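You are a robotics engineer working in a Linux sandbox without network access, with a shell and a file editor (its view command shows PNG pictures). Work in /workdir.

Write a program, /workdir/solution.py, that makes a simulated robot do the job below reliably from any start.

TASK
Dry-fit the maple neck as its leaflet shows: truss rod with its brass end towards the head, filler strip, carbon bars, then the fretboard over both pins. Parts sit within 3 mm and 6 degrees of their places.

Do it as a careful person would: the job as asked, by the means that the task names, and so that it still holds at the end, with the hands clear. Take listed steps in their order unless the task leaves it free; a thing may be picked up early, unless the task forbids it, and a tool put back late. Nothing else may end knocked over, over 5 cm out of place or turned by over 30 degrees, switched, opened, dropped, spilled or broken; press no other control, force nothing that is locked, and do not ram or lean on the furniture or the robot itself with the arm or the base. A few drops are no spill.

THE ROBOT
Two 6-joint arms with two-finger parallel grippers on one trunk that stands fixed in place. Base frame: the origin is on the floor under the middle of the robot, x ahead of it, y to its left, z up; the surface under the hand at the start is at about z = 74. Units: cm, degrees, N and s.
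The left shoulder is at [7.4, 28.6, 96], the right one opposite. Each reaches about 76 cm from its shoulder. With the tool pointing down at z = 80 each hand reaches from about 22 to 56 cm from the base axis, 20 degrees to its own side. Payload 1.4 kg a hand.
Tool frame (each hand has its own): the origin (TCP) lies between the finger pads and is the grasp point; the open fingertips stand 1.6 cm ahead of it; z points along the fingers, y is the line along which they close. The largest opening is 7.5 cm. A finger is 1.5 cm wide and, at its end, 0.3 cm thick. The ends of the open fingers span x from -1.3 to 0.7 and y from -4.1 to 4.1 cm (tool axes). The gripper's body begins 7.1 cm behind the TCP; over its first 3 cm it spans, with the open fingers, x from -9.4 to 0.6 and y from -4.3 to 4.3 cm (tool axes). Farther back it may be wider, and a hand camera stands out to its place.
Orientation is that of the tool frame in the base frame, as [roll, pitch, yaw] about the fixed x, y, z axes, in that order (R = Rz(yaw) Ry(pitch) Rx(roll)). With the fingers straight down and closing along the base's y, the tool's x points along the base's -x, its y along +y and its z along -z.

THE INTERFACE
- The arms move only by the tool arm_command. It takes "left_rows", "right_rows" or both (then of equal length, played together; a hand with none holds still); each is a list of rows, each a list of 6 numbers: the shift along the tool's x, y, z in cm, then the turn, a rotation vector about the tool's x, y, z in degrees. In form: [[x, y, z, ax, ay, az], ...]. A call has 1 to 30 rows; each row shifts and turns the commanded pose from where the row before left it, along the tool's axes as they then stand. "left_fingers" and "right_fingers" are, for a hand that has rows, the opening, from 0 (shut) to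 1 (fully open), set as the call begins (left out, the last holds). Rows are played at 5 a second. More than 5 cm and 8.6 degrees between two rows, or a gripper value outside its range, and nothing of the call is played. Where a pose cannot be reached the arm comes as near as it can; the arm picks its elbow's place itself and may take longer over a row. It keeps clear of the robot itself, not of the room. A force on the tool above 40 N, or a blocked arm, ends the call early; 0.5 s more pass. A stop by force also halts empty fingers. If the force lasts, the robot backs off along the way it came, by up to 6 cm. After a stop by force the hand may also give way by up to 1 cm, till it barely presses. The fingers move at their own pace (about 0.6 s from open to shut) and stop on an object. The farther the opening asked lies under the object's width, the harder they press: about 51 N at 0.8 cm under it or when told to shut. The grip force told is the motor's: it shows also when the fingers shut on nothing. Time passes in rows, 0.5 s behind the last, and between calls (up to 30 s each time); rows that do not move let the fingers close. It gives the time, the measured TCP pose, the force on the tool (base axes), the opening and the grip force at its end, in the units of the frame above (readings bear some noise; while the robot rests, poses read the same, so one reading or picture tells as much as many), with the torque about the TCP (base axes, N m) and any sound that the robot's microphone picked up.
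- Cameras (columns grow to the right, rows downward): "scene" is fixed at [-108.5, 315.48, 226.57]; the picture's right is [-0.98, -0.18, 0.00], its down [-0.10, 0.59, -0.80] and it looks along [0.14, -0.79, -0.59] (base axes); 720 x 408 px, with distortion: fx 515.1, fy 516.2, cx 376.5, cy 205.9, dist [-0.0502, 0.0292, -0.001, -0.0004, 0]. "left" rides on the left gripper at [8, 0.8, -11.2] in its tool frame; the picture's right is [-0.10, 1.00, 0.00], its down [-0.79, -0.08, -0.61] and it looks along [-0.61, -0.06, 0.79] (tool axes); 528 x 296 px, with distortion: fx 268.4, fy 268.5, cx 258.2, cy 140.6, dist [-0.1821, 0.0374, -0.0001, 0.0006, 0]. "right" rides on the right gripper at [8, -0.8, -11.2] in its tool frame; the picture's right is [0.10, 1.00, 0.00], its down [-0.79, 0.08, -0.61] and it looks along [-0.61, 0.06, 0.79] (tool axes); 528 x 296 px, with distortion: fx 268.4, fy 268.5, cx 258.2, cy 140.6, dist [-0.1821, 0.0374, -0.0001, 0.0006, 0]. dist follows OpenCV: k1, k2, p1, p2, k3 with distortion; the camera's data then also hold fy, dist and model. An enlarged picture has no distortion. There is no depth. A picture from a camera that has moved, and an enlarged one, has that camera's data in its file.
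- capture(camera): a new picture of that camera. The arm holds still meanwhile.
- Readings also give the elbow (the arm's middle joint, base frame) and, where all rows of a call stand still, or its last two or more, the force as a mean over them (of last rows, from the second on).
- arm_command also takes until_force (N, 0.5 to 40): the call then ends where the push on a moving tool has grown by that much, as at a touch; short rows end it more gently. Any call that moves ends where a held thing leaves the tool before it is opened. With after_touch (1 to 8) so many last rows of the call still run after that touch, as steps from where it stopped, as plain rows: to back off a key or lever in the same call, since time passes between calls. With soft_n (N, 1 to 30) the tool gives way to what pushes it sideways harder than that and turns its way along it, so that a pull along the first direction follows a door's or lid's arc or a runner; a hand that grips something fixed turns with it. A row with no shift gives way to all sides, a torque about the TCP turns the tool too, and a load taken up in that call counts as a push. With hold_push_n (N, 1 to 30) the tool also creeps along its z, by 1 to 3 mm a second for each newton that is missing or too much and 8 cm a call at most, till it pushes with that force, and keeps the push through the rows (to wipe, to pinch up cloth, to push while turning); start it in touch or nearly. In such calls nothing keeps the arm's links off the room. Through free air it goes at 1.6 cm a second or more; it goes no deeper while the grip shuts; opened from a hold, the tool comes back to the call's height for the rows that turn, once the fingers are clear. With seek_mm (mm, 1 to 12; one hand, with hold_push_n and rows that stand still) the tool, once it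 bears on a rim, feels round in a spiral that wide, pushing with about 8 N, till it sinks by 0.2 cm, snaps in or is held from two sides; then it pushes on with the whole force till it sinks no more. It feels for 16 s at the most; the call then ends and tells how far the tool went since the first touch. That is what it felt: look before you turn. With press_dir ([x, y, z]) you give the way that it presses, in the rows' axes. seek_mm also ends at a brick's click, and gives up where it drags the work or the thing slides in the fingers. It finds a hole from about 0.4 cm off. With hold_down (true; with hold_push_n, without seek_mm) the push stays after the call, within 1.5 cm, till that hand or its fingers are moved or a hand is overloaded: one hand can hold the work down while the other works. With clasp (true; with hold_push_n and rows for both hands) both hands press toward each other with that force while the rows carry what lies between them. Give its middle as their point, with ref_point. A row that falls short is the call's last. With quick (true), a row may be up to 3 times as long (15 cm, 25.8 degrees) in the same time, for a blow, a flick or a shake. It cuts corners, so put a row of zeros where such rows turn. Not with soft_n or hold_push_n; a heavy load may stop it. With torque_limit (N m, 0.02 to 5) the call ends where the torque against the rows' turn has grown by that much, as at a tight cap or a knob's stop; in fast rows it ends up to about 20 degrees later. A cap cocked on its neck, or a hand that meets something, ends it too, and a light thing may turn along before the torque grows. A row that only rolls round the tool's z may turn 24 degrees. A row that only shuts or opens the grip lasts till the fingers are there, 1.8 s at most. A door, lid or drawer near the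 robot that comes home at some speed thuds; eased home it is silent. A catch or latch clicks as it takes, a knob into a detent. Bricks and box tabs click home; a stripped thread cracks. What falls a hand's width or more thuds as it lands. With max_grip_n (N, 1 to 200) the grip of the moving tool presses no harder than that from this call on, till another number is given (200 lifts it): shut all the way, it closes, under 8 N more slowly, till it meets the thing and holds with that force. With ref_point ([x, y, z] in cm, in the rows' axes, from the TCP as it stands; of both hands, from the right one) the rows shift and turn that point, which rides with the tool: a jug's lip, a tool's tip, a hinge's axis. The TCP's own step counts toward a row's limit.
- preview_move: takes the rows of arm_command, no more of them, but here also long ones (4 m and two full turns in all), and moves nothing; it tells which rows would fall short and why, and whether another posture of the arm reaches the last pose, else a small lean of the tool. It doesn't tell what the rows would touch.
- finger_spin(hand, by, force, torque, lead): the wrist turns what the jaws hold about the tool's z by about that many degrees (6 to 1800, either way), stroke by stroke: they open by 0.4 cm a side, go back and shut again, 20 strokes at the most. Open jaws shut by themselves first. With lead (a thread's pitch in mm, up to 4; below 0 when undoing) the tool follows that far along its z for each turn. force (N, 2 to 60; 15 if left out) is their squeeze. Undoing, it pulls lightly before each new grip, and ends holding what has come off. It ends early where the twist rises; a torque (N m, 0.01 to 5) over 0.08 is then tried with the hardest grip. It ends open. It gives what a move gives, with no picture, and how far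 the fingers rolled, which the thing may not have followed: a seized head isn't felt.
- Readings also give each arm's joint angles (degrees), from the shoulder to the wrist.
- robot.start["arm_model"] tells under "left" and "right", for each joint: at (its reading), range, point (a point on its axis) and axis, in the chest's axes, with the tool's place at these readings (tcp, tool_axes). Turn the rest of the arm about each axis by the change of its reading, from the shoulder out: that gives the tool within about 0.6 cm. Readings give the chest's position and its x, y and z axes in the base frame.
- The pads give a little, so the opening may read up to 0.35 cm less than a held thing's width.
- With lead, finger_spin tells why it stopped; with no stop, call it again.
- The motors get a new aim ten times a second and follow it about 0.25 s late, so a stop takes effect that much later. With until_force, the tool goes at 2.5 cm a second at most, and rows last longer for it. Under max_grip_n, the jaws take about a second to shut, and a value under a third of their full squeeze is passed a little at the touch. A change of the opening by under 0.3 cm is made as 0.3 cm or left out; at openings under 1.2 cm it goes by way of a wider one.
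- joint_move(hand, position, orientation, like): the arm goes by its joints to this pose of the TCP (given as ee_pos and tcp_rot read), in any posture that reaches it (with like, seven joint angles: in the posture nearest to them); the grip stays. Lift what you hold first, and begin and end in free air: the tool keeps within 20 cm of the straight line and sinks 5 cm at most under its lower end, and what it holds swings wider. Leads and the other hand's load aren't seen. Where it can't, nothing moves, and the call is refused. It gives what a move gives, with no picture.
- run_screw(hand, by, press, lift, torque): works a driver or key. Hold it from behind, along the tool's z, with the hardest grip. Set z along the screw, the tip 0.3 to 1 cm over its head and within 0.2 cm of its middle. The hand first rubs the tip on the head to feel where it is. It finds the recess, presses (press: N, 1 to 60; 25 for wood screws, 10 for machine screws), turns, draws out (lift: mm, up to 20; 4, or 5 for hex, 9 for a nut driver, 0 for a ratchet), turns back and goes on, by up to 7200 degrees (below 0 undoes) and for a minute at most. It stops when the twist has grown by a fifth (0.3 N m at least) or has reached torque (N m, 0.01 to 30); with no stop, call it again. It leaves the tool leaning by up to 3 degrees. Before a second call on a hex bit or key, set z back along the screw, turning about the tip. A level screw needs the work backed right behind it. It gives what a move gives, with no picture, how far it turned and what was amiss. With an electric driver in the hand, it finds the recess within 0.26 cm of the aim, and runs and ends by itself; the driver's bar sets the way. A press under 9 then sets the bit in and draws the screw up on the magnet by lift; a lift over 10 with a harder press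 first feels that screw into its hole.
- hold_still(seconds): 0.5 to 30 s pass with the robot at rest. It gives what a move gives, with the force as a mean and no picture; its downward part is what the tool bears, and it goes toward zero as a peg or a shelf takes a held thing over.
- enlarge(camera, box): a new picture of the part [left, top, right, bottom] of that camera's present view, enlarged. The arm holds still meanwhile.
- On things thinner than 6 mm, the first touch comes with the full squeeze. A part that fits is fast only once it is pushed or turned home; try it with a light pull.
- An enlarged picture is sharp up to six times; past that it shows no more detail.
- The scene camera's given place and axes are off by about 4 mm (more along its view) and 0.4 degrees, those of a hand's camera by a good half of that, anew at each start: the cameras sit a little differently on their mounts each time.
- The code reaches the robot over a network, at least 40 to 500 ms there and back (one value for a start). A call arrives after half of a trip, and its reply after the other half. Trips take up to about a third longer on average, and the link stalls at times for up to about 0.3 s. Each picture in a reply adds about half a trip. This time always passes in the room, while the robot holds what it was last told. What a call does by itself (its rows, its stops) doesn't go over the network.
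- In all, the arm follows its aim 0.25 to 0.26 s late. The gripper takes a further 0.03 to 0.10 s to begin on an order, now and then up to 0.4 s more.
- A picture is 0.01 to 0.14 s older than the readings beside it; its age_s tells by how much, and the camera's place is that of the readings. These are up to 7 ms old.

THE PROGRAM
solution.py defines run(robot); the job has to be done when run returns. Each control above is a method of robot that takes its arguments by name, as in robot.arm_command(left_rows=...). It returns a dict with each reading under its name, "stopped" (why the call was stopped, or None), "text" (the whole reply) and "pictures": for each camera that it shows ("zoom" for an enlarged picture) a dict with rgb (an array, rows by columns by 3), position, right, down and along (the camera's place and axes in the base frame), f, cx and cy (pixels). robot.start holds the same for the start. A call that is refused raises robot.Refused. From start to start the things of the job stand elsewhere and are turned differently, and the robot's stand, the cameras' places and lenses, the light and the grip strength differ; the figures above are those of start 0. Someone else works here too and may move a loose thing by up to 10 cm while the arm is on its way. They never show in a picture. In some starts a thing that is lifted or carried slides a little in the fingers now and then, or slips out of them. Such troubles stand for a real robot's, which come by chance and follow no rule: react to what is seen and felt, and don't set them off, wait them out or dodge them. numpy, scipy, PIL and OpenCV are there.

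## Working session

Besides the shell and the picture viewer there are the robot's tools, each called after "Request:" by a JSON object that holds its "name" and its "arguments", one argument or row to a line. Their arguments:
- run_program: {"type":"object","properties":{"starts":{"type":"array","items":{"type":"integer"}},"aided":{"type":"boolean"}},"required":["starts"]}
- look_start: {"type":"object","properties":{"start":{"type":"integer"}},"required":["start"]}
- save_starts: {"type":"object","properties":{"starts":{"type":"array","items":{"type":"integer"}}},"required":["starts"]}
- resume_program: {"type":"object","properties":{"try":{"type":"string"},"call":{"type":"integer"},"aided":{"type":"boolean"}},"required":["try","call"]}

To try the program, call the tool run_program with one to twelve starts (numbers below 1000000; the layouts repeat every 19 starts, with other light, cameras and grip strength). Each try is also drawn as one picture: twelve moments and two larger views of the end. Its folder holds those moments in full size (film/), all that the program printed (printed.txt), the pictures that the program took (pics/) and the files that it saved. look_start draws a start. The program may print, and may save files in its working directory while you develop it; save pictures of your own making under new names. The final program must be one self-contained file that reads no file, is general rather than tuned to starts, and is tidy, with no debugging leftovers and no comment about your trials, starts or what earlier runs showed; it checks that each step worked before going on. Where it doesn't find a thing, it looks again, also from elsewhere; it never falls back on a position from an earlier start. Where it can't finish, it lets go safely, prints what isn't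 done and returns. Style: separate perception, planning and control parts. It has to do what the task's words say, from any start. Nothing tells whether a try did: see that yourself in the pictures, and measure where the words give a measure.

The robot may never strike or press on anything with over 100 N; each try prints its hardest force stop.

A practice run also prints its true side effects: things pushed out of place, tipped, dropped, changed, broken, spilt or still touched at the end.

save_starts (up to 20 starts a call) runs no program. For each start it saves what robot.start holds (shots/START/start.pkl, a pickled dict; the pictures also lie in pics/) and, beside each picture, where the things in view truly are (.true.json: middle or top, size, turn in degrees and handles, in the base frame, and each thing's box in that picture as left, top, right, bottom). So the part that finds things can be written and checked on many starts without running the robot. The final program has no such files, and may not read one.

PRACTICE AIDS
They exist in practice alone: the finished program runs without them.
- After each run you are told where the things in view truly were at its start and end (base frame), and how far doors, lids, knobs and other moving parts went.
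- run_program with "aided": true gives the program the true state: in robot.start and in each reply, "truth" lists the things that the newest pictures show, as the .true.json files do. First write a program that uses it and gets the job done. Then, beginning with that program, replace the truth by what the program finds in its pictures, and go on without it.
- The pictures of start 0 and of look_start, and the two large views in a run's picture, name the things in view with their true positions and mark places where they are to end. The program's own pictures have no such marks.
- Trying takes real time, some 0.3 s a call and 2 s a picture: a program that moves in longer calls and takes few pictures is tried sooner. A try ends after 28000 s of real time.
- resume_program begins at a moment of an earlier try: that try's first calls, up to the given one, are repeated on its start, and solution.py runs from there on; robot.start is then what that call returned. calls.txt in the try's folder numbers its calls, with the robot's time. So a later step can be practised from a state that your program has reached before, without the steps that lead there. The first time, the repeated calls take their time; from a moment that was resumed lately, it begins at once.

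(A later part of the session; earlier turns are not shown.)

```bash
cd /workdir; cat dev/c5_find.py; cat dev/c2_models.py; cat dev/sol_drop.py; cat dev/sol_stub.py; cat dev/harness.py
```

```text
# ======================================================================================
# Perception 3: finding the things in a view from above, made from the pictures
# ======================================================================================

class TopView:
    """Log colours of the table as seen from above, for things at a given height. Rows go along y, columns along x."""

    CELL = 0.23
    CORNER = np.array([5.0, -72.0])
    SHAPE = (628, 348)

    def __init__(self, height):
        rows, columns = np.indices(self.SHAPE)
        self.points = np.dstack([self.CORNER + self.CELL * np.dstack([columns, rows]), np.full(self.SHAPE, height)])
        self.colour = np.zeros((*self.SHAPE, 3), np.float32)
        self.detail = np.zeros(self.SHAPE, np.float32)

    def add(self, picture, camera, hidden):
        """Each place keeps the colour of the picture that shows it in most detail."""
        points = apply(inverse(camera), self.points)
        pixels = picture.project(points)
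        coarse = points[2::4, 2::4]
        covered = hidden(coarse.reshape(-1, 3)).reshape(coarse.shape[:2])
        covered = cv2.resize(covered.astype(np.float32), self.SHAPE[::-1]) > 0
        detail = picture.focal[0] * (camera[2, 3] - self.points[0, 0, 2]) / (points ** 2).sum(axis=2)
        detail *= picture.contains(pixels, 1) & ~covered & (detail > 2.6)
        colour = np.log(picture.colours(pixels) + 10)
        green = (detail > 0) & (colour[..., 1] > colour[..., 0] - 0.02) & (colour @ [0.5, -1, 0.5] < -0.1)
        if green.sum() > 500:
            colour -= np.median(colour[green], axis=0)  # relative to the table, so that the light's tint drops out
            better = detail > self.detail
            self.colour[better], self.detail[better] = colour[better], detail[better]

    def colours_at(self, pose, points):
        cells = np.rint((apply(pose, points)[:, 1::-1] - self.CORNER[::-1]) / self.CELL).astype(int)
        return self.colour[tuple(np.clip(cells, 0, np.subtract(self.SHAPE, 1)).T)]

    def sweep(self, pattern, length, count):
        """The best places for a long straight thing, as (score, pose); pattern rates its cross-section from 0 to 1."""
        seen = (self.detail > 0).astype(np.float32)
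        if not seen.any():
            return []
        centre, radius = cv2.minEnclosingCircle(cv2.convexHull(cv2.findNonZero(seen)))
        size, cells = 2 * int(radius) + 41, int(length / self.CELL) | 1
        found = []
        for angle in rad(np.arange(0, 180, 1.5)):
            turn = rotation(angle * Z_AXIS)[:2, :2]
            warp = np.c_[turn, centre - turn @ [size // 2, size // 2]]
            values, known = (cv2.warpAffine(layer, warp, (size, size), flags=cv2.INTER_LINEAR | cv2.WARP_INVERSE_MAP)
                             for layer in (self.colour, seen))
            rating = np.clip(pattern(*cv2.split(cv2.blur(values, (5, 1)))), 0, 1)
            rating = (cv2.dilate(rating, np.ones((3, 1))) - 0.4) * (cv2.erode(known, np.ones((7, 5))) > 0.99)
            inner, outer = (cv2.boxFilter(rating, -1, (n, 1), normalize=False) for n in (cells, cells + 16))
            score = cv2.blur((2 * inner - outer) / (0.6 * cells), (3, 3))
            for _ in range(count):
                _, top, _, (column, row) = cv2.minMaxLoc(score)
                score[max(row - 7, 0):row + 8] = -1
                place = self.CORNER + self.CELL * warp @ [column, row, 1]
                found.append((top, frame((*place, self.points[0, 0, 2]), angle * Z_AXIS)))
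        best = []
        for score, pose in sorted(found, key=lambda item: -item[0]):
            if score > 0.15 and len(best) < count and not any(overlap(pose, other, length) for _, other in best):
                best.append((score, pose))
        return best


def overlap(pose, other, length):
    """Whether two long things would lie along one another."""
    points = apply(inverse(other) @ pose, np.linspace(-0.5, 0.5, 21)[:, None] * length * X_AXIS)
    return ((np.abs(points[:, 1]) < 1.1) & (np.abs(points[:, 0]) < length / 2)).mean() > 0.3


def reversed_pose(pose):
    return pose @ frame(turn=np.pi * Z_AXIS)


def resting_doubt(part, squarely):
    """How far a part may be from a place at which it is thought to lie, squarely on its rest or anyhow."""
    if squarely:
        return 0.6, 0.35, 0.03, 0.5, 0.05, 1
    return 0.6, 0.5, 0.08 + 0.1 * part.width, 5, 0.3 + 0.3 * part.width, 1


def resting_poses(part, pose):
    """The ways in which a fallen part may have come to rest about here: pose, doubt, and a handicap for rare ones."""
    centre, level = apply(pose, -part.height / 2 * Z_AXIS), rotation(heading(pose) * Z_AXIS)
    floors = [NECK_HEIGHT] if centre[2] > TABLE_Z + NECK_HEIGHT - 0.6 else [REST_HEIGHT, 0]
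    rolls = {"board": (0, 15, -15), "filler": (0, 30, -30)}.get(part.kind, (0, 30, -30, 55, -55, 90))
    for floor, roll in itertools.product(floors, rad(rolls)):
        height = TABLE_Z + floor + (part.height * np.cos(roll) + part.width * abs(np.sin(roll))) / 2
        resting = frame((*centre[:2], height), level @ rotation(roll * X_AXIS)) @ frame(part.height / 2 * Z_AXIS)
        if floor == REST_HEIGHT and roll == 0:
            yield resting, resting_doubt(part, True), 0
        yield resting, resting_doubt(part, False), 12 + 15 * (floor == 0) + 15 * (roll > rad(80))


def aside(layer, cells):
    return np.roll(layer, cells, axis=0)


def ridge(layer, cells=5):
    return layer - np.maximum(aside(layer, cells), aside(layer, -cells))


def neck_pattern(red, green, blue):
    """Three dark channels between four bright lands."""
    groove = ridge(-(red + green) / 2, 3)
    return np.minimum(groove, np.minimum(aside(groove, 6), aside(groove, -6))) / 0.15


def rod_pattern(red, green, blue):
    return np.minimum(ridge(blue - red), blue - red - 0.15) / 0.25


def filler_pattern(red, green, blue):
    return np.minimum(ridge(red - green), red - green - 0.25) / 0.2


def bar_pattern(red, green, blue):
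    """Black, or grey where it mirrors the light, and not the shaded side of something coloured."""
    colour = cv2.dilate(np.maximum(red - green - 0.5, blue - red - 0.45), np.ones((5, 1)))
    return np.minimum(np.maximum(ridge(-green) / 0.25, ridge(blue - green) / 0.09), -colour / 0.08)


def board_pattern(red, green, blue):
    tint = (red + blue) / 2 - green
    inside = np.minimum(aside(tint, 8), aside(tint, -8))
    return np.minimum(inside - np.maximum(aside(tint, 16), aside(tint, -16)) + 0.04, inside - 0.12) / 0.12


def candidates(view, kind, ahead=X_AXIS):
    """The poses at which a thing of this kind may lie, the likeliest first. It points ahead unless it shows otherwise."""
    pattern, length, count, least = {
        "neck": (neck_pattern, 37.2, 2, 0.15), "rod": (rod_pattern, 38.1, 2, 0.4), "filler": (filler_pattern, 40.6, 3, 0.4),
        "bar": (bar_pattern, 37.0, 6, 0.4), "board": (board_pattern, NECK_LENGTH, 2, 0.35)}[kind]
    poses = [pose if pose[:3, 0] @ ahead > 0 else reversed_pose(pose)
             for score, pose in view.sweep(pattern, length, count) if score > least]
    patch = np.array([(x, y, 0) for x in (-0.3, 0, 0.3) for y in (-0.3, 0, 0.3)])

    def brass(pose):
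        return np.sort(view.colours_at(pose, 2 * patch + (NUT_X - SLEEVE_X) * X_AXIS) @ YELLOWER)[-3:].mean()

    def dots(pose):
        return np.mean([view.colours_at(pose, patch + (*dot, 0))[:, 2].max() for dot in DOTS])

    if kind == "rod":
        poses = [reversed_pose(pose) if brass(reversed_pose(pose)) > brass(pose) + 0.2 else pose for pose in poses]
        return [pose @ frame(-SLEEVE_X * X_AXIS) for pose in poses]
    if kind == "board":
        return [max(pose, reversed_pose(pose), key=dots) for pose in poses]
    return poses


# ======================================================================================
# Models of the things. The neck, the board and each strip have their own frame:
# x toward the head, z up, the origin on the top face.
# ======================================================================================

TABLE_Z = 74.0
REST_HEIGHT = 1.2       # the rests hold the parts this far over the table
NECK_HEIGHT = 3.4       # the neck's top face over the table
NECK_LENGTH = 46.0
SIDE_CHANNEL_Y = 1.38
PINS = np.array([(-21.8, 1.9, 0.0), (21.5, -1.5, 0.0)])  # at the heel and at the head
PIN_HEIGHT = 0.62
SLEEVE_X, NUT_X = -1.1, 20.55  # the middles of the truss rod's blue sleeve and of its brass end
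DOTS = [(14.57, 0), (8.63, 0), (3.34, 0), (-1.37, 0), (-7.5, 1.1), (-7.5, -1.1), (-12.64, 0), (-15.6, 0), (-18.24, 0)]
JIG_HALF_WIDTH = 5.0    # the jig's plate and clamps reach this far from the neck's middle
SUPPORT_X = 13.0        # the board's rest bears it this far from its middle
TIP_Z = 1.6             # the fingertips ahead of the TCP
TIP_X = (-0.5, 0.6)     # the span of their flat end
FULL_GAP = 7.5

# How the colour (red, green, blue) changes across an edge, toward its left.
ANY_STEP, BRIGHTER = np.array([(0, 0, 0), (0.4, 0.5, 0.1)])
REDDER, BLUER, YELLOWER = np.array([(0.7, -0.7, 0), (-0.7, 0, 0.7), (0.6, 0, -0.6)])


class Shape:
    """The edges of a rigid thing that show in pictures, and the solids that hide what lies behind."""

    def __init__(self, tolerance, solids=(), finest=np.inf):
        self.tolerance = tolerance  # how far the real edges may lie from these
        self.finest = finest        # edges this close to each other have to show apart
        self.solids = list(solids)
        self.screens = []           # the solids that may hide some of the thing's own edges
        self.points, self.along, self.inward, self.step = np.zeros((4, 0, 3))
        self.faces = np.zeros((0, 2, 3))
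        self.edge, self.long = np.zeros(0, int), np.zeros(0, bool)

    def add(self, points, along, faces, step, long):
        count = len(points)
        along = np.broadcast_to(along, (count, 3))
        self.points = np.r_[self.points, points]
        self.along = np.r_[self.along, along]
        self.inward = np.r_[self.inward, np.cross(faces[0], along)]
        self.faces = np.r_[self.faces, np.broadcast_to(faces, (count, 2, 3))]
        self.edge = np.r_[self.edge, np.full(count, self.edge.max(initial=-1) + 1)]
        self.step = np.r_[self.step, np.tile(step, (count, 1))]
        self.long = np.r_[self.long, np.full(count, long)]

    def line(self, a, b, faces=(Z_AXIS, Z_AXIS), step=ANY_STEP):
        """An edge between two faces, of which the first lies on its left."""
        a, b = np.array(a, float), np.array(b, float)
        length = np.linalg.norm(b - a)
        gap = min(0.25 * length, 0.25)
        steps = np.linspace(gap, length - gap, max(3, int(length / 0.12)))
        self.add(a + np.outer(steps / length, b - a), (b - a) / length, faces, step, length > 8)

    def border(self, corners, z=0.0, step=ANY_STEP):
        """Edges from corner to corner of a level face, which lies on the left of the way."""
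        for a, b in zip(corners, corners[1:]):
            self.line((*a, z), (*b, z), step=step)

    def ring(self, centre, radius, step):
        """A level circle; step is the change of colour toward its inside."""
        angles = np.linspace(0, 2 * np.pi, 12, endpoint=False)
        outward = np.c_[np.cos(angles), np.sin(angles), 0 * angles]
        self.add(centre + radius * outward, np.cross(Z_AXIS, outward), (Z_AXIS, Z_AXIS), step, False)

    def slab(self, corners, height):
        """All edges of a flat solid whose top face has these corners, counterclockwise."""
        top = np.array([(*corner, 0.0) for corner in corners])
        down = -height * Z_AXIS
        sides = np.cross(unit(np.roll(top, -1, axis=0) - top), Z_AXIS)
        for a, b, side, side_before in zip(top, np.roll(top, -1, axis=0), sides, np.roll(sides, 1, axis=0)):
            self.line(a, b, (Z_AXIS, side))
            self.line(a + down, b + down, (side, -Z_AXIS))
            self.line(a, a + down, (side, side_before))
        self.solids.append(Hull(np.r_[top, top + down]))


def rectangle(x0, x1, half_width, y=0.0):
    return [(x0, y - half_width), (x1, y - half_width), (x1, y + half_width), (x0, y + half_width)]


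def neck_shape():
    """The neck on its jig, which still shows when the board covers the neck."""
    outline = [(23, 2.35), (-23, 3.0), (-23, -3.0), (23, -2.35)]
    shape = Shape(0.008, [Hull([(x, y, z) for x, y in outline for z in (-0.06, -NECK_HEIGHT)])], 0.62)
    slot = [(23, -0.52), (20.4, -0.52), (20.4, -0.36), (-20.6, -0.36), (-20.6, 0.36), (20.4, 0.36), (20.4, 0.52),
            (23, 0.52)]
    for rim in (outline + slot, *(rectangle(-18.6, 18.6, 0.31, side * SIDE_CHANNEL_Y)[::-1] for side in (-1, 1))):
        shape.border(rim + rim[:1], step=BRIGHTER)
    shape.border(np.roll(rectangle(-25.49, 23, JIG_HALF_WIDTH), 2, axis=0).tolist(), -2.23)
    for side in (-1, 1):
        shape.ring((-24.31, 4.1 * side, -2.17), 0.37, BLUER)
        for x in (-18, 18):  # a clamp and its screw
            shape.border([(x + side * dx, side * y) for dx, y in ((1.98, 3.1), (1.98, 4.69), (-1.98, 4.69), (-1.98, 3.1))], -1.34)
            shape.ring((x, 3.8 * side, -1.27), 0.37, BLUER)
            shape.solids.append(box((x - 2, x + 2), (2.4 * side, 4.7 * side), (-2.2, -1.4)))
    shape.solids.append(box((-25.4, 42), (-4.95, 4.95), (-NECK_HEIGHT, -2.3)))
    shape.screens = shape.solids
    return shape


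def strip_shape(length, width, height):
    shape = Shape(0.025)
    shape.slab(rectangle(-length / 2, length / 2, width / 2), height)
    return shape


def rod_shape():
    shape = Shape(0.03, [box((19.45, 21.65), (-0.4, 0.4), (-0.9, -0.05))])
    shape.slab(rectangle(-21.65, 19.42, 0.31), 0.95)
    sleeve = np.abs(shape.points[:, 0] - SLEEVE_X) < 19.05  # its edges are rounded
    shape.points[sleeve] -= 0.03 * np.sign(shape.points[sleeve] + 0.5 * Z_AXIS) * (0, 1, 1)
    for x, step in ((-20.15, BLUER), (17.95, -BLUER), (19.47, YELLOWER)):  # steel, blue sleeve, steel, brass
        shape.line((x, 0.31, 0), (x, -0.31, 0), step=step)
        shape.line((x, -0.31, 0), (x, -0.31, -0.95), (-Y_AXIS, -Y_AXIS), step)
        shape.line((x, 0.31, -0.95), (x, 0.31, 0), (Y_AXIS, Y_AXIS), step)
    return shape


def board_shape():
    shape = Shape(0.015)
    shape.slab([(23, 2.3), (-23, 2.95), (-23, -2.95), (23, -2.3)], 0.6)
    for dot in DOTS:
        shape.ring((*dot, 0), 0.305, BRIGHTER)
    for hole in PINS:
        shape.ring(hole, 0.38, BRIGHTER)
        shape.ring(hole, 0.205, -BRIGHTER)
    return shape


def fingertip_shape():
    """The outline of the fully open fingers' ends, as the hand's own camera sees it."""
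    shape = Shape(0.008)
    for side in (-1, 1):
        for a, b in (((-0.45, 0, 1.6), (0.5, 0, 1.6)), ((-0.65, 0, 1.48), (-1.95, 0, -0.08)),
                     ((0.6, 0.29, 1.5), (0.6, 0.6, -0.2)), ((0.6, 0.02, 1.6), (0.6, 0.2, 1.6))):
            a, b = ((x, side * (y + 3.785), z) for x, y, z in (a, b))
            shape.line(a, b, (-Z_AXIS, X_AXIS))
    return shape


def finger_solids(side):
    """One finger in the tool's axes, as it stands with the gripper shut."""
    sections = [(TIP_Z, TIP_X[0], 0.28), (-0.5, -2.3, 0.75), (-3.7, -5.2, 2.1), (-5.0, -9.3, 2.5), (-6.8, -9.3, 2.5)]
    return [Hull([(x, side * y, z) for z, back, thick in pair for x in (back, 0.6) for y in (0, thick)])
            for pair in zip(sections, sections[1:])]


FINGERS = {side: finger_solids(side) for side in (-1, 1)}
BEAM_FRONT = 15.7  # the trunk's beam carries the arms, and reaches this far over the table
BEAM = box((-15, BEAM_FRONT), (-41.5, 41.5), (79.5, 86.6))
TRUNK = [box((-15, 16.5), (-42, 42), (74, 88)), box((0, 12), (-35, 35), (74, 99)), box((-5, 5), (-5, 5), (74, 140))]
GRIPPER_BODY = box((-9.6, 0.8), (-4.6, 4.6), (-13.0, -6.7))
HAND_CAMERA = box((7.2, 10.4), (-2.1, 2.1), (-13.6, -10.4))
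import sys; sys.path.insert(0,'/workdir/dev')
from harness import *
names={'rod':'truss rod','filler':'mahogany filler strip','bar':'carbon bar','board':'slotted fretboard'}
def job(robot):
    F=Fitter(robot); F.scout.find_neck(); rng=np.random.default_rng(int(abs(robot.start['left_ee_pos'][0])*1000)); B=F.belief
    def truth(part,p):
        T=[t for t in robot.last.get('truth',[]) if t['name']==names[part.kind]]
        if not T: return None
        t=min(T,key=lambda t:np.hypot(*(np.array(t['centre'][:2])-p[:2]+[.5,0]))); return t['centre'],t['yaw'],t['tilt']
    fr=F.scout.find_roll
    def find_roll(part):
        fr(part); P=B.pose(part); c=apply(P,-part.height/2*Z_AXIS); F.driver.capture('right')
        tell('  est',c.round(1),round(np.degrees(roll_of(P))),'true',truth(part,c))
    F.scout.find_roll=find_roll
    real=F.driver.lift_part
    def drop(part,height):
        h=part.holder; P=B.pose(part); s=rng.choice([-1,1]); d=rng.uniform(.2,.4)
        for s in (s,-s):
            G=[frame(s*d*P[:3,1]+.2*Z_AXIS)@P@turned_about(np.array([0,-s*part.width/2,-.95]),rotation(s*rad(a)*X_AXIS))@inverse(B.local(part)) for a in (0,20,42)]
            q=F.planner.posture(h,np.array(G))
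            if not np.isnan(q).any(): break
        F.driver.follow(h,list(q),3); F.driver.fingers(h,1.8); F.driver.follow(h,[F.planner.posture(h,G[-1]@frame(-2*Z_AXIS))],3); F.driver.lift(h,4); F.driver.fingers(h,0); F.driver.capture(h)
        tell(part.kind,'dropped',s,truth(part,P[:3,3])); F.driver.lift_part=real; raise Trouble('dropped')
    for part in [F.parts[0],F.parts[2]]:
        F.driver.lift_part=drop
        for k in range(5):
            try: F.fetch(part)
            except Trouble as e: tell('T',e); F.recover(part); continue
            h=part.holder; F.driver.capture(h); tell('HELD',B.arms[h].gap,truth(part,B.pose(part)[:3,3]))
            F.driver.lift(h,-4.5); B.hand_over(part,None); F.driver.fingers(h,2); F.driver.lift(h,6); break
        B.forget(part); F.stand_back()
def run(robot): main(robot,job)
import sys; sys.path.insert(0,'/workdir/dev')
from harness import *
def job(robot):
    Fitter(robot).run()
def run(robot): main(robot,job)
if __name__=='__main__': main(Replay(sys.argv[1]+'/rec.pkl'),job,'/workdir/v/dbg')
import pickle,time,os,sys,traceback
import numpy as np, cv2
import core
from core import *
from dbg import *
np.set_printoptions(suppress=True,linewidth=170,precision=2)
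class Rec:
    def __init__(s,robot): s.r=robot; s.start=robot.start; s.Refused=robot.Refused; s.log=[]; s.clock=0
    def __getattr__(s,n):
        def f(**k):
            r=getattr(s.r,n)(**k); s.clock=r.get('clock',s.clock); e=dict(r)
            if 'pictures' in e: e['pictures']={c:{**p,'rgb':cv2.imencode('.png',np.asarray(p['rgb']))[1]} for c,p in e['pictures'].items()}
            s.log.append((n,k,e)); s.last=r
            if r.get('sound') or (n=='arm_command' and any(w in r['text'] for w in('sound','short','thud'))): print('   TEXT',[l for l in r['text'].split('\n') if any(w in l for w in('sound','short','thud'))])
            return r
        return f
    def save(s): pickle.dump((dict(s.start),s.log),open('rec.pkl','wb'))
def load(path):
    st,log=pickle.load(open(path,'rb'))
    for n,k,e in log:
        for p in e.get('pictures',{}).values(): p['rgb']=cv2.imdecode(p['rgb'],1)
    return st,log
class Replay:
    def __init__(s,path): s.start,s.log=load(path); s.i=0; s.Refused=ValueError; s.clock=0
    def __getattr__(s,n):
        def f(**k):
            if s.i>=len(s.log): raise SystemExit('replay over')
            m,kk,e=s.log[s.i]; s.i+=1
            if m!=n: raise SystemExit(f'replay diverged at {s.i}: {m} vs {n}')
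            s.clock=e.get('clock',s.clock); s.last=e; return e
        return f
    def save(s): pass
class Dbg: n=0; cur=None; robot=None; dir='dbg'
def flush():
    c=Dbg.cur
    if c: cv2.imwrite(f'{Dbg.dir}/{c["n"]:03d}.jpg',overlay(c['p'],c['S'],1,c['t'])); print('   pic',c['t']+c['x'])
    Dbg.cur=None
def say(*a): flush(); print('[%5.1f]'%Dbg.robot.clock,*a,flush=True)
def tell(*a): say(*a); print('[%5.1f]'%Dbg.robot.clock,*a,file=Dbg.out)
def caller():
    f=sys._getframe(2); n=[]
    while f and f.f_code.co_name not in('run','fit'): n.append(f.f_code.co_name); f=f.f_back
    return '/'.join(x for x in n[::-1] if x!='steer')
def install(robot,d='dbg'):
    Dbg.robot=robot; Dbg.dir=d; os.makedirs(d,exist_ok=True); core.say=say; core.tell=tell; core.caller=caller
    take,match,absorb,follow=Belief.take,Belief.match,Belief.absorb,Driver.follow
    def t(s,h,data):
        flush(); p=take(s,h,data); Dbg.n+=1; Dbg.cur=dict(n=Dbg.n,p=p,S=[],t=f'{Dbg.n} {h[0]} z{p.focal[0]/268:.1f}',x=''); return p
    def m(s,h,b,*a,**k):
        r=match(s,h,b,*a,**k); c=Dbg.cur
        if c and r is not None and r.picture is c['p'] and len(c['S'])<8: c['S'].append(r); c['t']+=f' {b.kind[:4]} {r.count}/{r.quality:.2f}'+(f'/{r.end_quality:.2f}' if r.end_quality>=0 and b.kind!='neck' else '')
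        return r
    def ab(s,h,b,sm):
        T0=s.relative(h,b)[0]; tool=inverse(T0)@inverse(s.mount(h)); absorb(s,h,b,sm); d=inverse(T0)@s.relative(h,b)[0]
        q=np.zeros(3) if b.holder else tool[:3,3]; e=apply(d,q)-q; w=np.degrees(turn_of(d))
        if Dbg.cur and (abs(e).max()>.12 or abs(w).max()>.35): Dbg.cur['x']+=f' |{b.name.split()[-1][:4]} {e} {w}'
    def fo(s,h,P,speed,*a,**k):
        flush(); q0=s.belief.joints(h)
        try: return follow(s,h,P,speed,*a,**k)
        finally:
            A=s.belief.arms[h]; q=s.belief.joints(h); e=A.chain.forward(q)[:3,3]-A.chain.forward(np.array(P[-1]))[:3,3]
            if hasattr(robot,'last'): print(f'   go {h[0]} {robot.clock:.0f}s #{len(robot.log)}',A.told[:3,3].round(1),'dq',np.degrees(P[-1]-q0).round(1),'eq',np.degrees(q-P[-1]).round(1),'e',e,'F',robot.last.get(h+'_ft_force'),'gap',A.gap)
    Belief.take,Belief.match,Belief.absorb,Driver.follow=t,m,ab,fo
def main(robot,fn,d='dbg'):
    r=robot if isinstance(robot,Replay) else Rec(robot); install(r,d); t=time.time(); Dbg.out=sys.stdout
    if not isinstance(robot,Replay): sys.stdout=open('log.txt','w')
    try: fn(r)
    except BaseException as e: say(traceback.format_exc()); tb=traceback.extract_tb(e.__traceback__); tell('EXC',repr(e),[(f.name,f.lineno) for f in tb[-6:]])
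    flush(); r.save(); sys.stdout.flush(); sys.stdout=Dbg.out; print('real',round(time.time()-t),'sim',r.clock,'at',time.strftime('%H:%M:%S'))
```

```bash
cd /workdir; cat dev/c3_vision.py | sed -n 40,175p; cat dev/ed.py; cat dev/fin.py; cat dev/tr.py
```

```text
    STEP = 0.5  # pixels between the places tried across an edge

    def __init__(self, picture, shape, pose, hidden):
        """pose is the shape's in the camera's axes; hidden tells which points in these axes are covered."""
        points = apply(pose, shape.points)
        pixels = picture.project(points)
        facing = np.einsum("nfk,nk->nf", shape.faces @ pose[:3, :3].T, -unit(points)).max(axis=1) > 0.08
        slant = np.abs((np.cross(shape.along, shape.inward) @ pose[:3, :3].T * unit(points)).sum(axis=1))
        resolved = shape.finest * (slant + 1e-9) * picture.focal[0] > 1.6 * points[:, 2]
        index = np.flatnonzero(facing & resolved & picture.contains(pixels, 4))
        walked = np.cumsum(np.minimum(np.linalg.norm(np.diff(pixels[index], axis=0, prepend=0), axis=1), 20))
        spacing = np.where(shape.long[index], 9, 2.5)
        index = index[(np.diff(walked // spacing, prepend=-1) != 0) | (np.diff(shape.edge[index], prepend=-1) != 0)]
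        index = index[~hidden(points[index])]
        for solid in shape.screens:
            index = index[~solid.blocks(inverse(pose)[:3, 3], shape.points[index], 0.05)]

        self.picture, self.shape, self.index, self.count = picture, shape, index, len(index)
        self.pixels, self.long = pixels[index], shape.long[index]
        self.tangents = unit(self.pixels_at(pose, 0.01 * shape.along[index]) - self.pixels)
        self.normals = self.tangents @ [[0, 1], [-1, 0]]
        inward = self.pixels_at(pose, 0.01 * shape.inward[index]) - self.pixels
        self.normals *= np.where((inward * self.normals).sum(axis=1) < 0, -1, 1)[:, None]
        self.rates = self.rates_at(pose)
        # The points of one edge err together, so a long edge counts as a few independent points only.
        company = np.bincount(shape.edge[index], minlength=1)[shape.edge[index]]
        self.share = np.minimum(1, np.where(self.long, 4, 2) / np.maximum(company, 1))
        self.error = np.hypot(0.3, shape.tolerance * picture.focal[0] / points[index, 2])

    def pixels_at(self, pose, shift=0):
        return self.picture.project(apply(pose, self.shape.points[self.index] + shift))

    def offsets_at(self, pose):
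        return ((self.pixels_at(pose) - self.pixels) * self.normals).sum(axis=1)

    def rates_at(self, pose):
        """How far each point moves across its edge, in pixels, for a twist in the shape's axes."""
        here = self.offsets_at(pose)
        slope = np.transpose([((self.pixels_at(pose, 1e-3 * axis) - self.pixels) * self.normals).sum(axis=1) - here
                              for axis in np.eye(3)]) / 1e-3
        return np.c_[slope, np.cross(self.shape.points[self.index], slope)]

    def scan(self, reach):
        """Finds the steps within reach pixels: their strength (0 to 1) and exact offset for each place tried."""
        half = int(reach / self.STEP) + 3
        self.places = np.arange(-half, half + 1) * self.STEP
        lines = self.pixels[:, None] + self.places[:, None] * self.normals[:, None]
        sideways = (self.tangents * np.where(self.long, 2.0, 0.6)[:, None])[:, None]
        profile = sum(self.picture.colours(lines + k * sideways) for k in (-1, 0, 1)) / 3
        change = np.gradient(profile, self.STEP, axis=1)
        step = self.shape.step[self.index, None]
        slope = np.where(step.any(axis=2), (change * step).sum(axis=2), np.sqrt((change ** 2).mean(axis=2)))
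        before, after = np.roll(slope, 1, axis=1), np.roll(slope, -1, axis=1)
        peak = (slope >= before) & (slope > after) & (slope > 1.2) & self.picture.contains(lines, 1)
        peak[:, [0, -1]] = False
        contrast = np.maximum(slope, 0) / (profile.mean(axis=2) + 25)
        self.strength = peak * contrast ** 2 / (contrast ** 2 + 0.05 ** 2)
        self.exact = self.places + peak * self.STEP * (before - after) / 2 / np.minimum(before + after - 2 * slope, -1e-6)

    def pull(self, width):
        """Tables for each place: how much edge lies within about width pixels, and where."""
        kernel = np.exp(-0.5 * ((self.places[:, None] - self.places) / width) ** 2)
        amount = self.strength @ kernel
        return amount, (self.strength * self.exact) @ kernel / (amount + 1e-9)

    def look_up(self, table, offsets):
        columns = np.clip(np.rint((offsets - self.places[0]) / self.STEP).astype(int), 0, len(self.places) - 1)
        return table[np.arange(self.count), columns]

    def information(self, weights, rates=None):
        rates = self.rates if rates is None else rates
        return rates.T @ (rates * (weights * self.share / self.error ** 2)[:, None])

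    def best_twist(self, mean, spread, starts, reach):
        """Draws each start to the edges near it, and gives the twist that then fits best."""
        self.scan(reach)
        twists, prior = starts, np.linalg.inv(spread)
        squares = (self.rates[:, :, None] * self.rates[:, None, :]).reshape(-1, 36)
        finest = max(0.8, np.median(self.error))
        for width in np.geomspace(max(finest, min(reach / 6, 4)), finest, 3):
            amount, target = self.pull(width)
            for _ in range(3):
                offsets = twists @ self.rates.T
                near = self.look_up(amount, offsets)
                weights = near / (near + 0.25) * np.sqrt(self.share) / width ** 2
                normal = (weights @ squares).reshape(-1, 6, 6) + prior
                drawn = (weights * self.look_up(target, offsets)) @ self.rates + prior @ mean
                twists = np.linalg.solve(normal, drawn[..., None])[..., 0]
        fit = np.minimum(self.look_up(amount, twists @ self.rates.T), 1) @ np.sqrt(self.share)
        return twists[np.argmax(fit - 0.25 * (((twists - mean) @ prior) * (twists - mean)).sum(axis=1))]

    def match(self):
        """Pairs each point with the step that lies on it, if there is one."""
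        self.scan(3 * self.error.max() + 1)
        closeness = self.strength * np.exp(-0.5 * (self.exact / (0.5 + self.error[:, None])) ** 2)
        rows, columns = np.arange(self.count), closeness.argmax(axis=1)
        self.found, self.weights = self.exact[rows, columns], closeness[rows, columns]
        self.quality, self.end_quality = self.matched(self.index >= 0), self.matched(~self.long)
        self.evidence = np.sqrt(self.share) @ (np.minimum(1, 2.5 * self.weights) - 0.6)

    def matched(self, chosen):
        """The share of these points that lie on a step; NaN if they are too few to tell."""
        if chosen.sum() < 8:
            return np.nan
        return np.average(np.minimum(1, 2.5 * self.weights[chosen]), weights=np.sqrt(self.share[chosen]))


def fit_shape(picture, shape, pose, spread, hidden):
    """The shape's pose that fits the picture best, near pose (spread: covariance of a twist), and its matches."""
    random = np.random.default_rng(0)
    best, open_spread = pose, spread
    for _ in range(4):
        samples = EdgeSamples(picture, shape, best, hidden)
        if samples.count < 8:
            return None, None
        doubt = np.sqrt(((samples.rates @ open_spread) * samples.rates).sum(axis=1))
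        reach = np.clip(3 * np.percentile(doubt, 95) + 2, 4, 70)
        starts = random.multivariate_normal(np.zeros(6), 1.5 * open_spread, int(np.clip(12 * reach - 40, 4, 400)))
        starts[0] = 0
        back = inverse(best) @ pose
        twist = samples.best_twist(np.r_[back[:3, 3], turn_of(back)], spread, starts, reach)
        best = best @ frame(twist[:3], twist[3:])
        if reach < 6:
            break
        # The long edges are now in place; what they leave open is searched again.
        open_spread = np.linalg.inv(np.linalg.inv(open_spread) + 0.02 * samples.information(samples.long)
                                    + 1e-3 * samples.information(~samples.long))
    samples = EdgeSamples(picture, shape, best, hidden)
    if samples.count < 8:
        return None, None
    samples.match()
    return best, samples
def sub(f,*pairs):
    p='/workdir/dev/'+f; s=open(p).read()
    for a,b in zip(pairs[::2],pairs[1::2]):
        assert s.count(a)==1,(f,a,s.count(a)); s=s.replace(a,b)
    open(p,'w').write(s)
def between(f,a,b,new):
    p='/workdir/dev/'+f; s=open(p).read(); assert s.count(a)==1,(f,a,s.count(a)); i=s.index(a); j=s.index(b,i+1) if b else len(s)
    open(p,'w').write(s[:i]+new+s[j:])
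"""last true pose of each strip in the neck's frame: fin.py RUNPREFIX"""
import sys,pickle,glob,numpy as np
for d in sorted(glob.glob(f'/workdir/runs/{sys.argv[1]}_*')):
    try: st,log=pickle.load(open(d+'/rec.pkl','rb'))
    except Exception as e: print(d,e); continue
    T=[e.get('truth',[]) for n,k,e in log]
    B=[t for x in T for t in x if t['name']=='slotted fretboard']
    if not B: continue
    b=B[-1]; c=np.array(b['centre']); a=np.radians(b['yaw']); R=np.array([[np.cos(a),np.sin(a)],[-np.sin(a),np.cos(a)]])
    out={}
    for x in T:
        for t in x:
            if t['name'] in('truss rod','mahogany filler strip','carbon bar'):
                p=R@(np.array(t['centre'][:2])-c[:2])
                if abs(p[1])<3: out[t['name'][-3:]+('' if t['name']!='carbon bar' else '+-'[int(p[1]<0)])]=f"({p[0]:.1f},{p[1]:.1f},{t['centre'][2]}) t{t['tilt']}"
    print(d[-8:],b['centre'],out)
import sys,pickle
st,log=pickle.load(open(f'/workdir/runs/{sys.argv[1]}/rec.pkl','rb'))
last={}
for i,(n,k,e) in enumerate(log):
    for t in e.get('truth',[]):
        nm=t['name']
        if not any(w in nm for w in sys.argv[2:]): continue
        key=(tuple(t['centre']),t['yaw'],t['tilt'],tuple(t['foot_top_z']))
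        if key not in last.setdefault(nm,[])[-3:]: print(i+1,e.get('clock'),nm,*key)
        last[nm].append(key)
```

View /workdir/start0/pics/000_right.png

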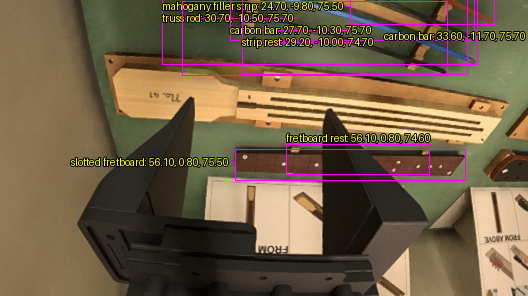

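```bash
cd /workdir; grep -n "TROUBLE" runs/047_start218/log.txt; grep -n -B14 "TROUBLE" runs/047_start218/log.txt | sed -n 1,50p | cut -c1-220; sed -n 95,199p dev/c1_geom.py
```

```text
421:[314.4] TROUBLE the fretboard is no longer where it was
450:[342.1] TROUBLE the left arm has no free way
453:[343.8] TROUBLE the left arm has no free way
456:[345.4] TROUBLE the left arm has no free way
459:[347.1] TROUBLE the left arm has no free way
462:[348.9] TROUBLE the left arm has no free way
465:[350.5] TROUBLE the left arm has no free way
468:[352.1] TROUBLE the left arm has no free way
471:[353.8] TROUBLE the left arm has no free way
474:[355.4] TROUBLE the left arm has no free way
407-   go l 305s #302 [62.2  2.1 82.8] dq [   6.3   10.8  -27.5   18.1  -30.3 -154.3] eq [ 0.1  0.1 -0.4  0.3  0.   0.1] e [-0.02 -0.13  0.07] F [-12.7, 6.1, -0.2] gap 7.5
408-   go r 306s #303 [ 61.  -21.8  85.3] dq [ 0.3  2.3 -4.4  1.8  0.1  0. ] eq [-0.2 -0.1 -0.   0.1 -0.1 -0. ] e [-0.01 -0.15  0.08] F [-12.1, -1.8, -1.7] gap 7.5
409-   pic 189 r z1.0 neck 113/1.00 boar 185/0.96/0.98
410-   pic 190 l z1.0 neck 183/0.91 boar 81/0.96/0.95
411-   pic 191 r z2.9 neck 30/1.00 boar 240/0.94/0.92
412-[306.3] see [3, 3, 3]
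413-   go l 310s #307 [62.8  2.1 77.2] dq [-0.   6.7 -2.6 -3.8  0.2  0.2] eq [-0.1  0.4  1.  -1.   0.2  0.2] e [-0.14  0.23 -0.94] F [-4.9, 1.7, -0.3] gap 7.5
414-   pic 192 l z2.2 neck 12/0.85 boar 112/1.00/1.00
415-[309.5] grasp miss [-0.42 -0.23  0.39]
416-   go l 312s #309 [63.   1.6 77. ] dq [ 0.1  1.5 -1.6 -0.4 -0.2 -0.2] eq [ 0.2 -0.7  0.8 -0.4  0.   0.2] e [-0.08 -0.17  0.3 ] F [-6.2, 2.0, 1.3] gap 7.5
417-   pic 193 l z2.2 neck 11/0.82 boar 121/1.00/1.00
418-[311.8] grasp miss [ 0.12 -0.08  0.27]
419-   go l 314s #311 [63.3  1.7 77.2] dq [-0.2  0.8 -1.   0.5 -0.1 -0.1] eq [-0.   0.3 -1.4  0.9  0.1 -0.3] e [ 0.2  -0.04  0.41] F [0.3, 0.7, 0.6] gap 7.5
420-   pic 194 l z2.2 neck 14/0.70 neck 18/0.97 boar 119/0.41/0.28 |neck [-0.15  0.26  0.14] [ 0.5  -0.05  0.07]
421:[314.4] TROUBLE the fretboard is no longer where it was
--
436-[334.0]   roll 0 -> 0 [63.44  1.24 75.8 ] 148.5
437-[334.0]   roll 0 -> 0 [63.45  1.25 75.8 ] 136.5
438-[334.0]   roll 15 -> 0 [63.45  1.25 75.8 ] 135.9
439-[334.0]   roll -15 -> 0 [63.45  1.25 75.8 ] 135.7
440-[334.0]   roll 0 -> 0 [63.45  1.25 75.8 ] 121.3
441-[334.0]   roll 15 -> 0 [63.44  1.24 75.8 ] 121.0
442-[334.0]   roll -15 -> 0 [63.45  1.25 75.8 ] 121.5
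443-   pic 203 l z3.9 boar 140/1.00/1.00
444-   pic 204 r z3.6 boar 225/0.99/1.00
445-   pic 205 l z3.5 boar 185/0.98/1.00
446-   pic 206 r z3.9 boar 197/0.98/1.00
447-[334.0] ends [{3}, {3}]
448-[334.0] fretboard left [63.44  1.24 75.8 ] grip [-1.52  0.    1.15] [ -0. -20.   0.]
449-   go r 342s #331 [ 28.  -22.1 103.2] dq [  8.9 -48.6  32.8  26.9  19.3  51.6] eq [ 0.1  0.2 -0.5 -0.1  0.2  0.1] e [0.21 0.11 0.17] F [2.6, -0.5, 1.2] gap 7.5
450:[342.1] TROUBLE the left arm has no free way
451-[342.1] fretboard left [63.44  1.24 75.8 ] grip [-1.52  0.    1.15] [ -0. -20.   0.]
452-   go r 344s #332 [ 27.9 -22.2 102.8] dq [-0.1 -0.1  0.5  0.1 -0.2 -0.1] eq [ 0.2  0.3 -0.1  0.1  0.3  0.4] e [ 0.03  0.02 -0.08] F [0.0, -0.8, 1.7] gap 7.5
453:[343.8] TROUBLE the left arm has no free way
454-[343.8] fretboard left [63.44  1.24 75.8 ] grip [-1.52  0.    1.15] [ -0. -20.   0.]
455-   go r 345s #333 [ 27.9 -22.2 102.8] dq [-0.2 -0.3  0.1 -0.1 -0.3 -0.4] eq [ 0.2  0.3 -0.1  0.1  0.3  0.4] e [ 0.03  0.02 -0.08] F [0.4, -1.8, 0.9] gap 7.5
456:[345.4] TROUBLE the left arm has no free way
457-[345.4] fretboard left [63.44  1.24 75.8 ] grip [-1.52  0.    1.15] [ -0. -20.   0.]
458-   go r 347s #334 [ 27.8 -22.2 102.8] dq [-0.2 -0.3  0.1 -0.1 -0.3 -0.4] eq [ 0.2  0.3 -0.1  0.1  0.3  0.4] e [ 0.03  0.02 -0.08] F [-1.3, -1.0, 1.2] gap 7.5
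459:[347.1] TROUBLE the left arm has no free way
460-[347.1] fretboard left [63.44  1.24 75.8 ] grip [-1.52  0.    1.15] [ -0. -20.   0.]
461-   go r 349s #335 [ 27.8 -22.2 102.8] dq [-0.2 -0.3  0.1 -0.1 -0.3 -0.4] eq [ 0.2  0.3 -0.1  0.1  0.3  0.4] e [ 0.03  0.02 -0.08] F [0.5, -1.2, 1.4] gap 7.5
462:[348.9] TROUBLE the left arm has no free way
463-[348.9] fretboard left [63.44  1.24 75.8 ] grip [-1.52  0.    1.15] [ -0. -20.   0.]
464-   go r 350s #336 [ 27.8 -22.2 102.8] dq [-0.2 -0.3  0.1 -0.1 -0.3 -0.4] eq [0.3 0.3 0.  0.1 0.3 0.5] e [-0.01  0.06 -0.12] F [0.3, -0.9, 2.2] gap 7.5
465:[350.5] TROUBLE the left arm has no free way
466-[350.5] fretboard left [63.44  1.24 75.8 ] grip [-1.52  0.    1.15] [ -0. -20.   0.]
467-   go r 352s #337 [ 27.8 -22.2 102.8] dq [-0.3 -0.3 -0.  -0.1 -0.3 -0.5] eq [0.3 0.3 0.  0.1 0.3 0.5] e [-0.01  0.06 -0.12] F [-0.2, -1.3, 1.2] gap 7.5
468:[352.1] TROUBLE the left arm has no free way
469-[352.1] fretboard left [63.44  1.24 75.8 ] grip [-1.52  0.    1.15] [ -0. -20.   0.]
    def distance(self, points):
        """A lower bound of the points' distance; negative inside."""
        return (points @ self.planes[:, :3].T + self.planes[:, 3]).max(axis=-1)


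def box(xs, ys, zs):
    return Hull([(x, y, z) for x in xs for y in ys for z in zs])


class Chain:
    """Forward and inverse kinematics of one arm. Postures and poses may come in arrays of any shape."""

    MOVING = [0, 1, 3, 4, 5, 6]
    LEVEL = rad([0, 0, 90, 0, 90, 0])  # the upper arm stands upright, and the forearm and the tool point ahead
    MASSES = np.array([0, 1.47, 0.98, 0.46, 0.4, 0.8])
    HAND_BALLS = np.array([(-4.5, 0, -14, 4.5), (-4.5, -3.5, -8.5, 5), (-4.5, 3.5, -8.5, 5), (3, 0, -12.5, 3),
                           (8, 0, -12, 3.2), (-1.2, -3.3, -2.5, 2.8), (-1.2, 3.3, -2.5, 2.8), (0, -3, 0.5, 1.5),
                           (0, 3, 0.5, 1.5)])

    def __init__(self, start, hand):
        model = start["arm_model"][hand]
        chest = frame(start["chest position"], Rotation.from_matrix(np.transpose(start["chest axes"])).as_matrix())
        self.low, self.high = (rad(model["range"])[self.MOVING] + rad([3, -3])).T
        self.low[2] = max(self.low[2], rad(24))  # the elbow stays on one side of its straight position
        self.home = rad(model["at"])[self.MOVING]
        self.points = apply(chest, model["point"])[self.MOVING]
        self.axes = unit(np.array(model["axis"])[self.MOVING]) @ chest[:3, :3].T
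        self.tool = chest @ frame(model["tcp"], Rotation.from_matrix(np.transpose(model["tool_axes"])).as_matrix())
        self.tool, self.points, self.axes = self.links(self.LEVEL)
        self.home = self.LEVEL

    def links(self, q):
        """The tool's pose, and a point and the direction of each joint's axis."""
        turns = rotation((q - self.home)[..., None] * self.axes)
        pose, points, axes = np.broadcast_to(np.eye(4), (*q.shape[:-1], 4, 4)), [], []
        for joint, (point, axis) in enumerate(zip(self.points, self.axes)):
            points.append(pose[..., :3, :3] @ point + pose[..., :3, 3])
            axes.append(pose[..., :3, :3] @ axis)
            pose = pose @ turned_about(point, turns[..., joint, :, :])
        return pose @ self.tool, np.stack(points, axis=-2), np.stack(axes, axis=-2)

    def forward(self, q):
        return self.links(q)[0]

    def twists(self, q):
        """The tool's twist, about the base's origin, for each joint."""
        _, points, axes = self.links(q)
        return np.c_[np.cross(points, axes), axes].T

    def inverse(self, tool):
        """The posture for a tool pose, in closed form; NaN where the arm is too short."""
        p, axes = self.points, self.axes
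        wrist = p[5] + (p[4] - p[5]) @ axes[5] * axes[5]
        upper, fore, last = (complex(*(b - a)[::2]) for a, b in ((p[1], p[2]), (p[2], p[3]), (p[3], wrist)))
        goal = tool[..., :3, :3] @ apply(inverse(self.tool), wrist) + tool[..., :3, 3] - p[0]
        yaw = np.arctan2(goal[..., 1], goal[..., 0])
        turn = rotation(-yaw[..., None] * Z_AXIS) @ tool[..., :3, :3]
        pitch, swing = np.arctan2(turn[..., 2, 2], turn[..., 0, 2]), np.arcsin(np.clip(turn[..., 1, 2], -1, 1))
        reach = (np.hypot(goal[..., 0], goal[..., 1]) + 1j * goal[..., 2] - complex(*(p[1] - p[0])[::2])
                 - last * np.exp(1j * pitch))
        cosine = (abs(reach) ** 2 - abs(upper) ** 2 - abs(fore) ** 2) / (2 * abs(upper * fore))
        bend = np.arccos(np.where(np.abs(cosine) <= 1, cosine, np.nan))
        elbow = bend + np.angle(fore / upper)
        shoulder = np.angle((upper + fore * np.exp(-1j * elbow)) * np.conj(reach))
        roll = np.arctan2(turn[..., 1, 0], turn[..., 1, 1])
        signs = np.sign([axes[0, 2], 1, 1, 1, axes[4, 2], axes[5, 0]])
        angles = np.stack([yaw, shoulder, elbow, -pitch - shoulder - elbow, swing, roll], axis=-1)
        return self.LEVEL + signs * ((angles + np.pi) % (2 * np.pi) - np.pi)

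    def room(self, q):
        """How far each joint is from its nearer limit; negative beyond it."""
        return np.nan_to_num(np.minimum(q - self.low, self.high - q), nan=-1)

    def weight_torques(self, q):
        tool, p, axes = self.links(q)
        centres = np.concatenate([(p[..., :-1, :] + p[..., 1:, :]) / 2, (2 * p[..., 5:, :] + tool[..., None, :3, 3]) / 3], -2)
        carried = np.triu(np.tile(self.MASSES, (6, 1)))
        levers = carried @ centres - carried.sum(axis=1)[:, None] * p
        return (axes * np.cross(levers, -0.0981 * Z_AXIS)).sum(axis=-1)

    def balls(self, q):
        """Spheres (x, y, z, radius) that enclose the arm (the first twelve), its gripper and its camera."""
        tool, p, _ = self.links(q)
        along = np.r_[np.linspace(1, 3, 11), 4]
        links = np.maximum(1 - np.abs(along[:, None] - np.arange(6)), 0) @ p
        centres = np.concatenate([links, apply(tool, self.HAND_BALLS[:, :3])], axis=-2)
        radii = np.broadcast_to(np.r_[[4.5] * 12, self.HAND_BALLS[:, 3]], centres.shape[:-1])
        return np.concatenate([centres, radii[..., None]], axis=-1)


def clearance(balls, others):
    """The least gap between each set of spheres and the other spheres."""
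    others = others.reshape(-1, 4)
    squares = (balls[..., None, :3] ** 2).sum(axis=-1) + (others[:, :3] ** 2).sum(axis=1) - 2 * balls[..., :3] @ others[:, :3].T
    return (np.sqrt(np.abs(squares)) - balls[..., 3:] - others[:, 3]).min(axis=(-2, -1))


def pointing_down(facing, lean=0.0, roll=0.0):
    """A tool orientation: the camera faces this heading, the fingers lean toward it and roll round it."""
    turns = [rotation(np.multiply.outer(*pair)) for pair in ((facing, Z_AXIS), (roll, X_AXIS), (lean, -Y_AXIS))]
    return turns[0] @ turns[1] @ turns[2] @ np.diag([-1.0, 1, -1])


def raised(pose, height):
    return frame(height * Z_AXIS) @ pose
```

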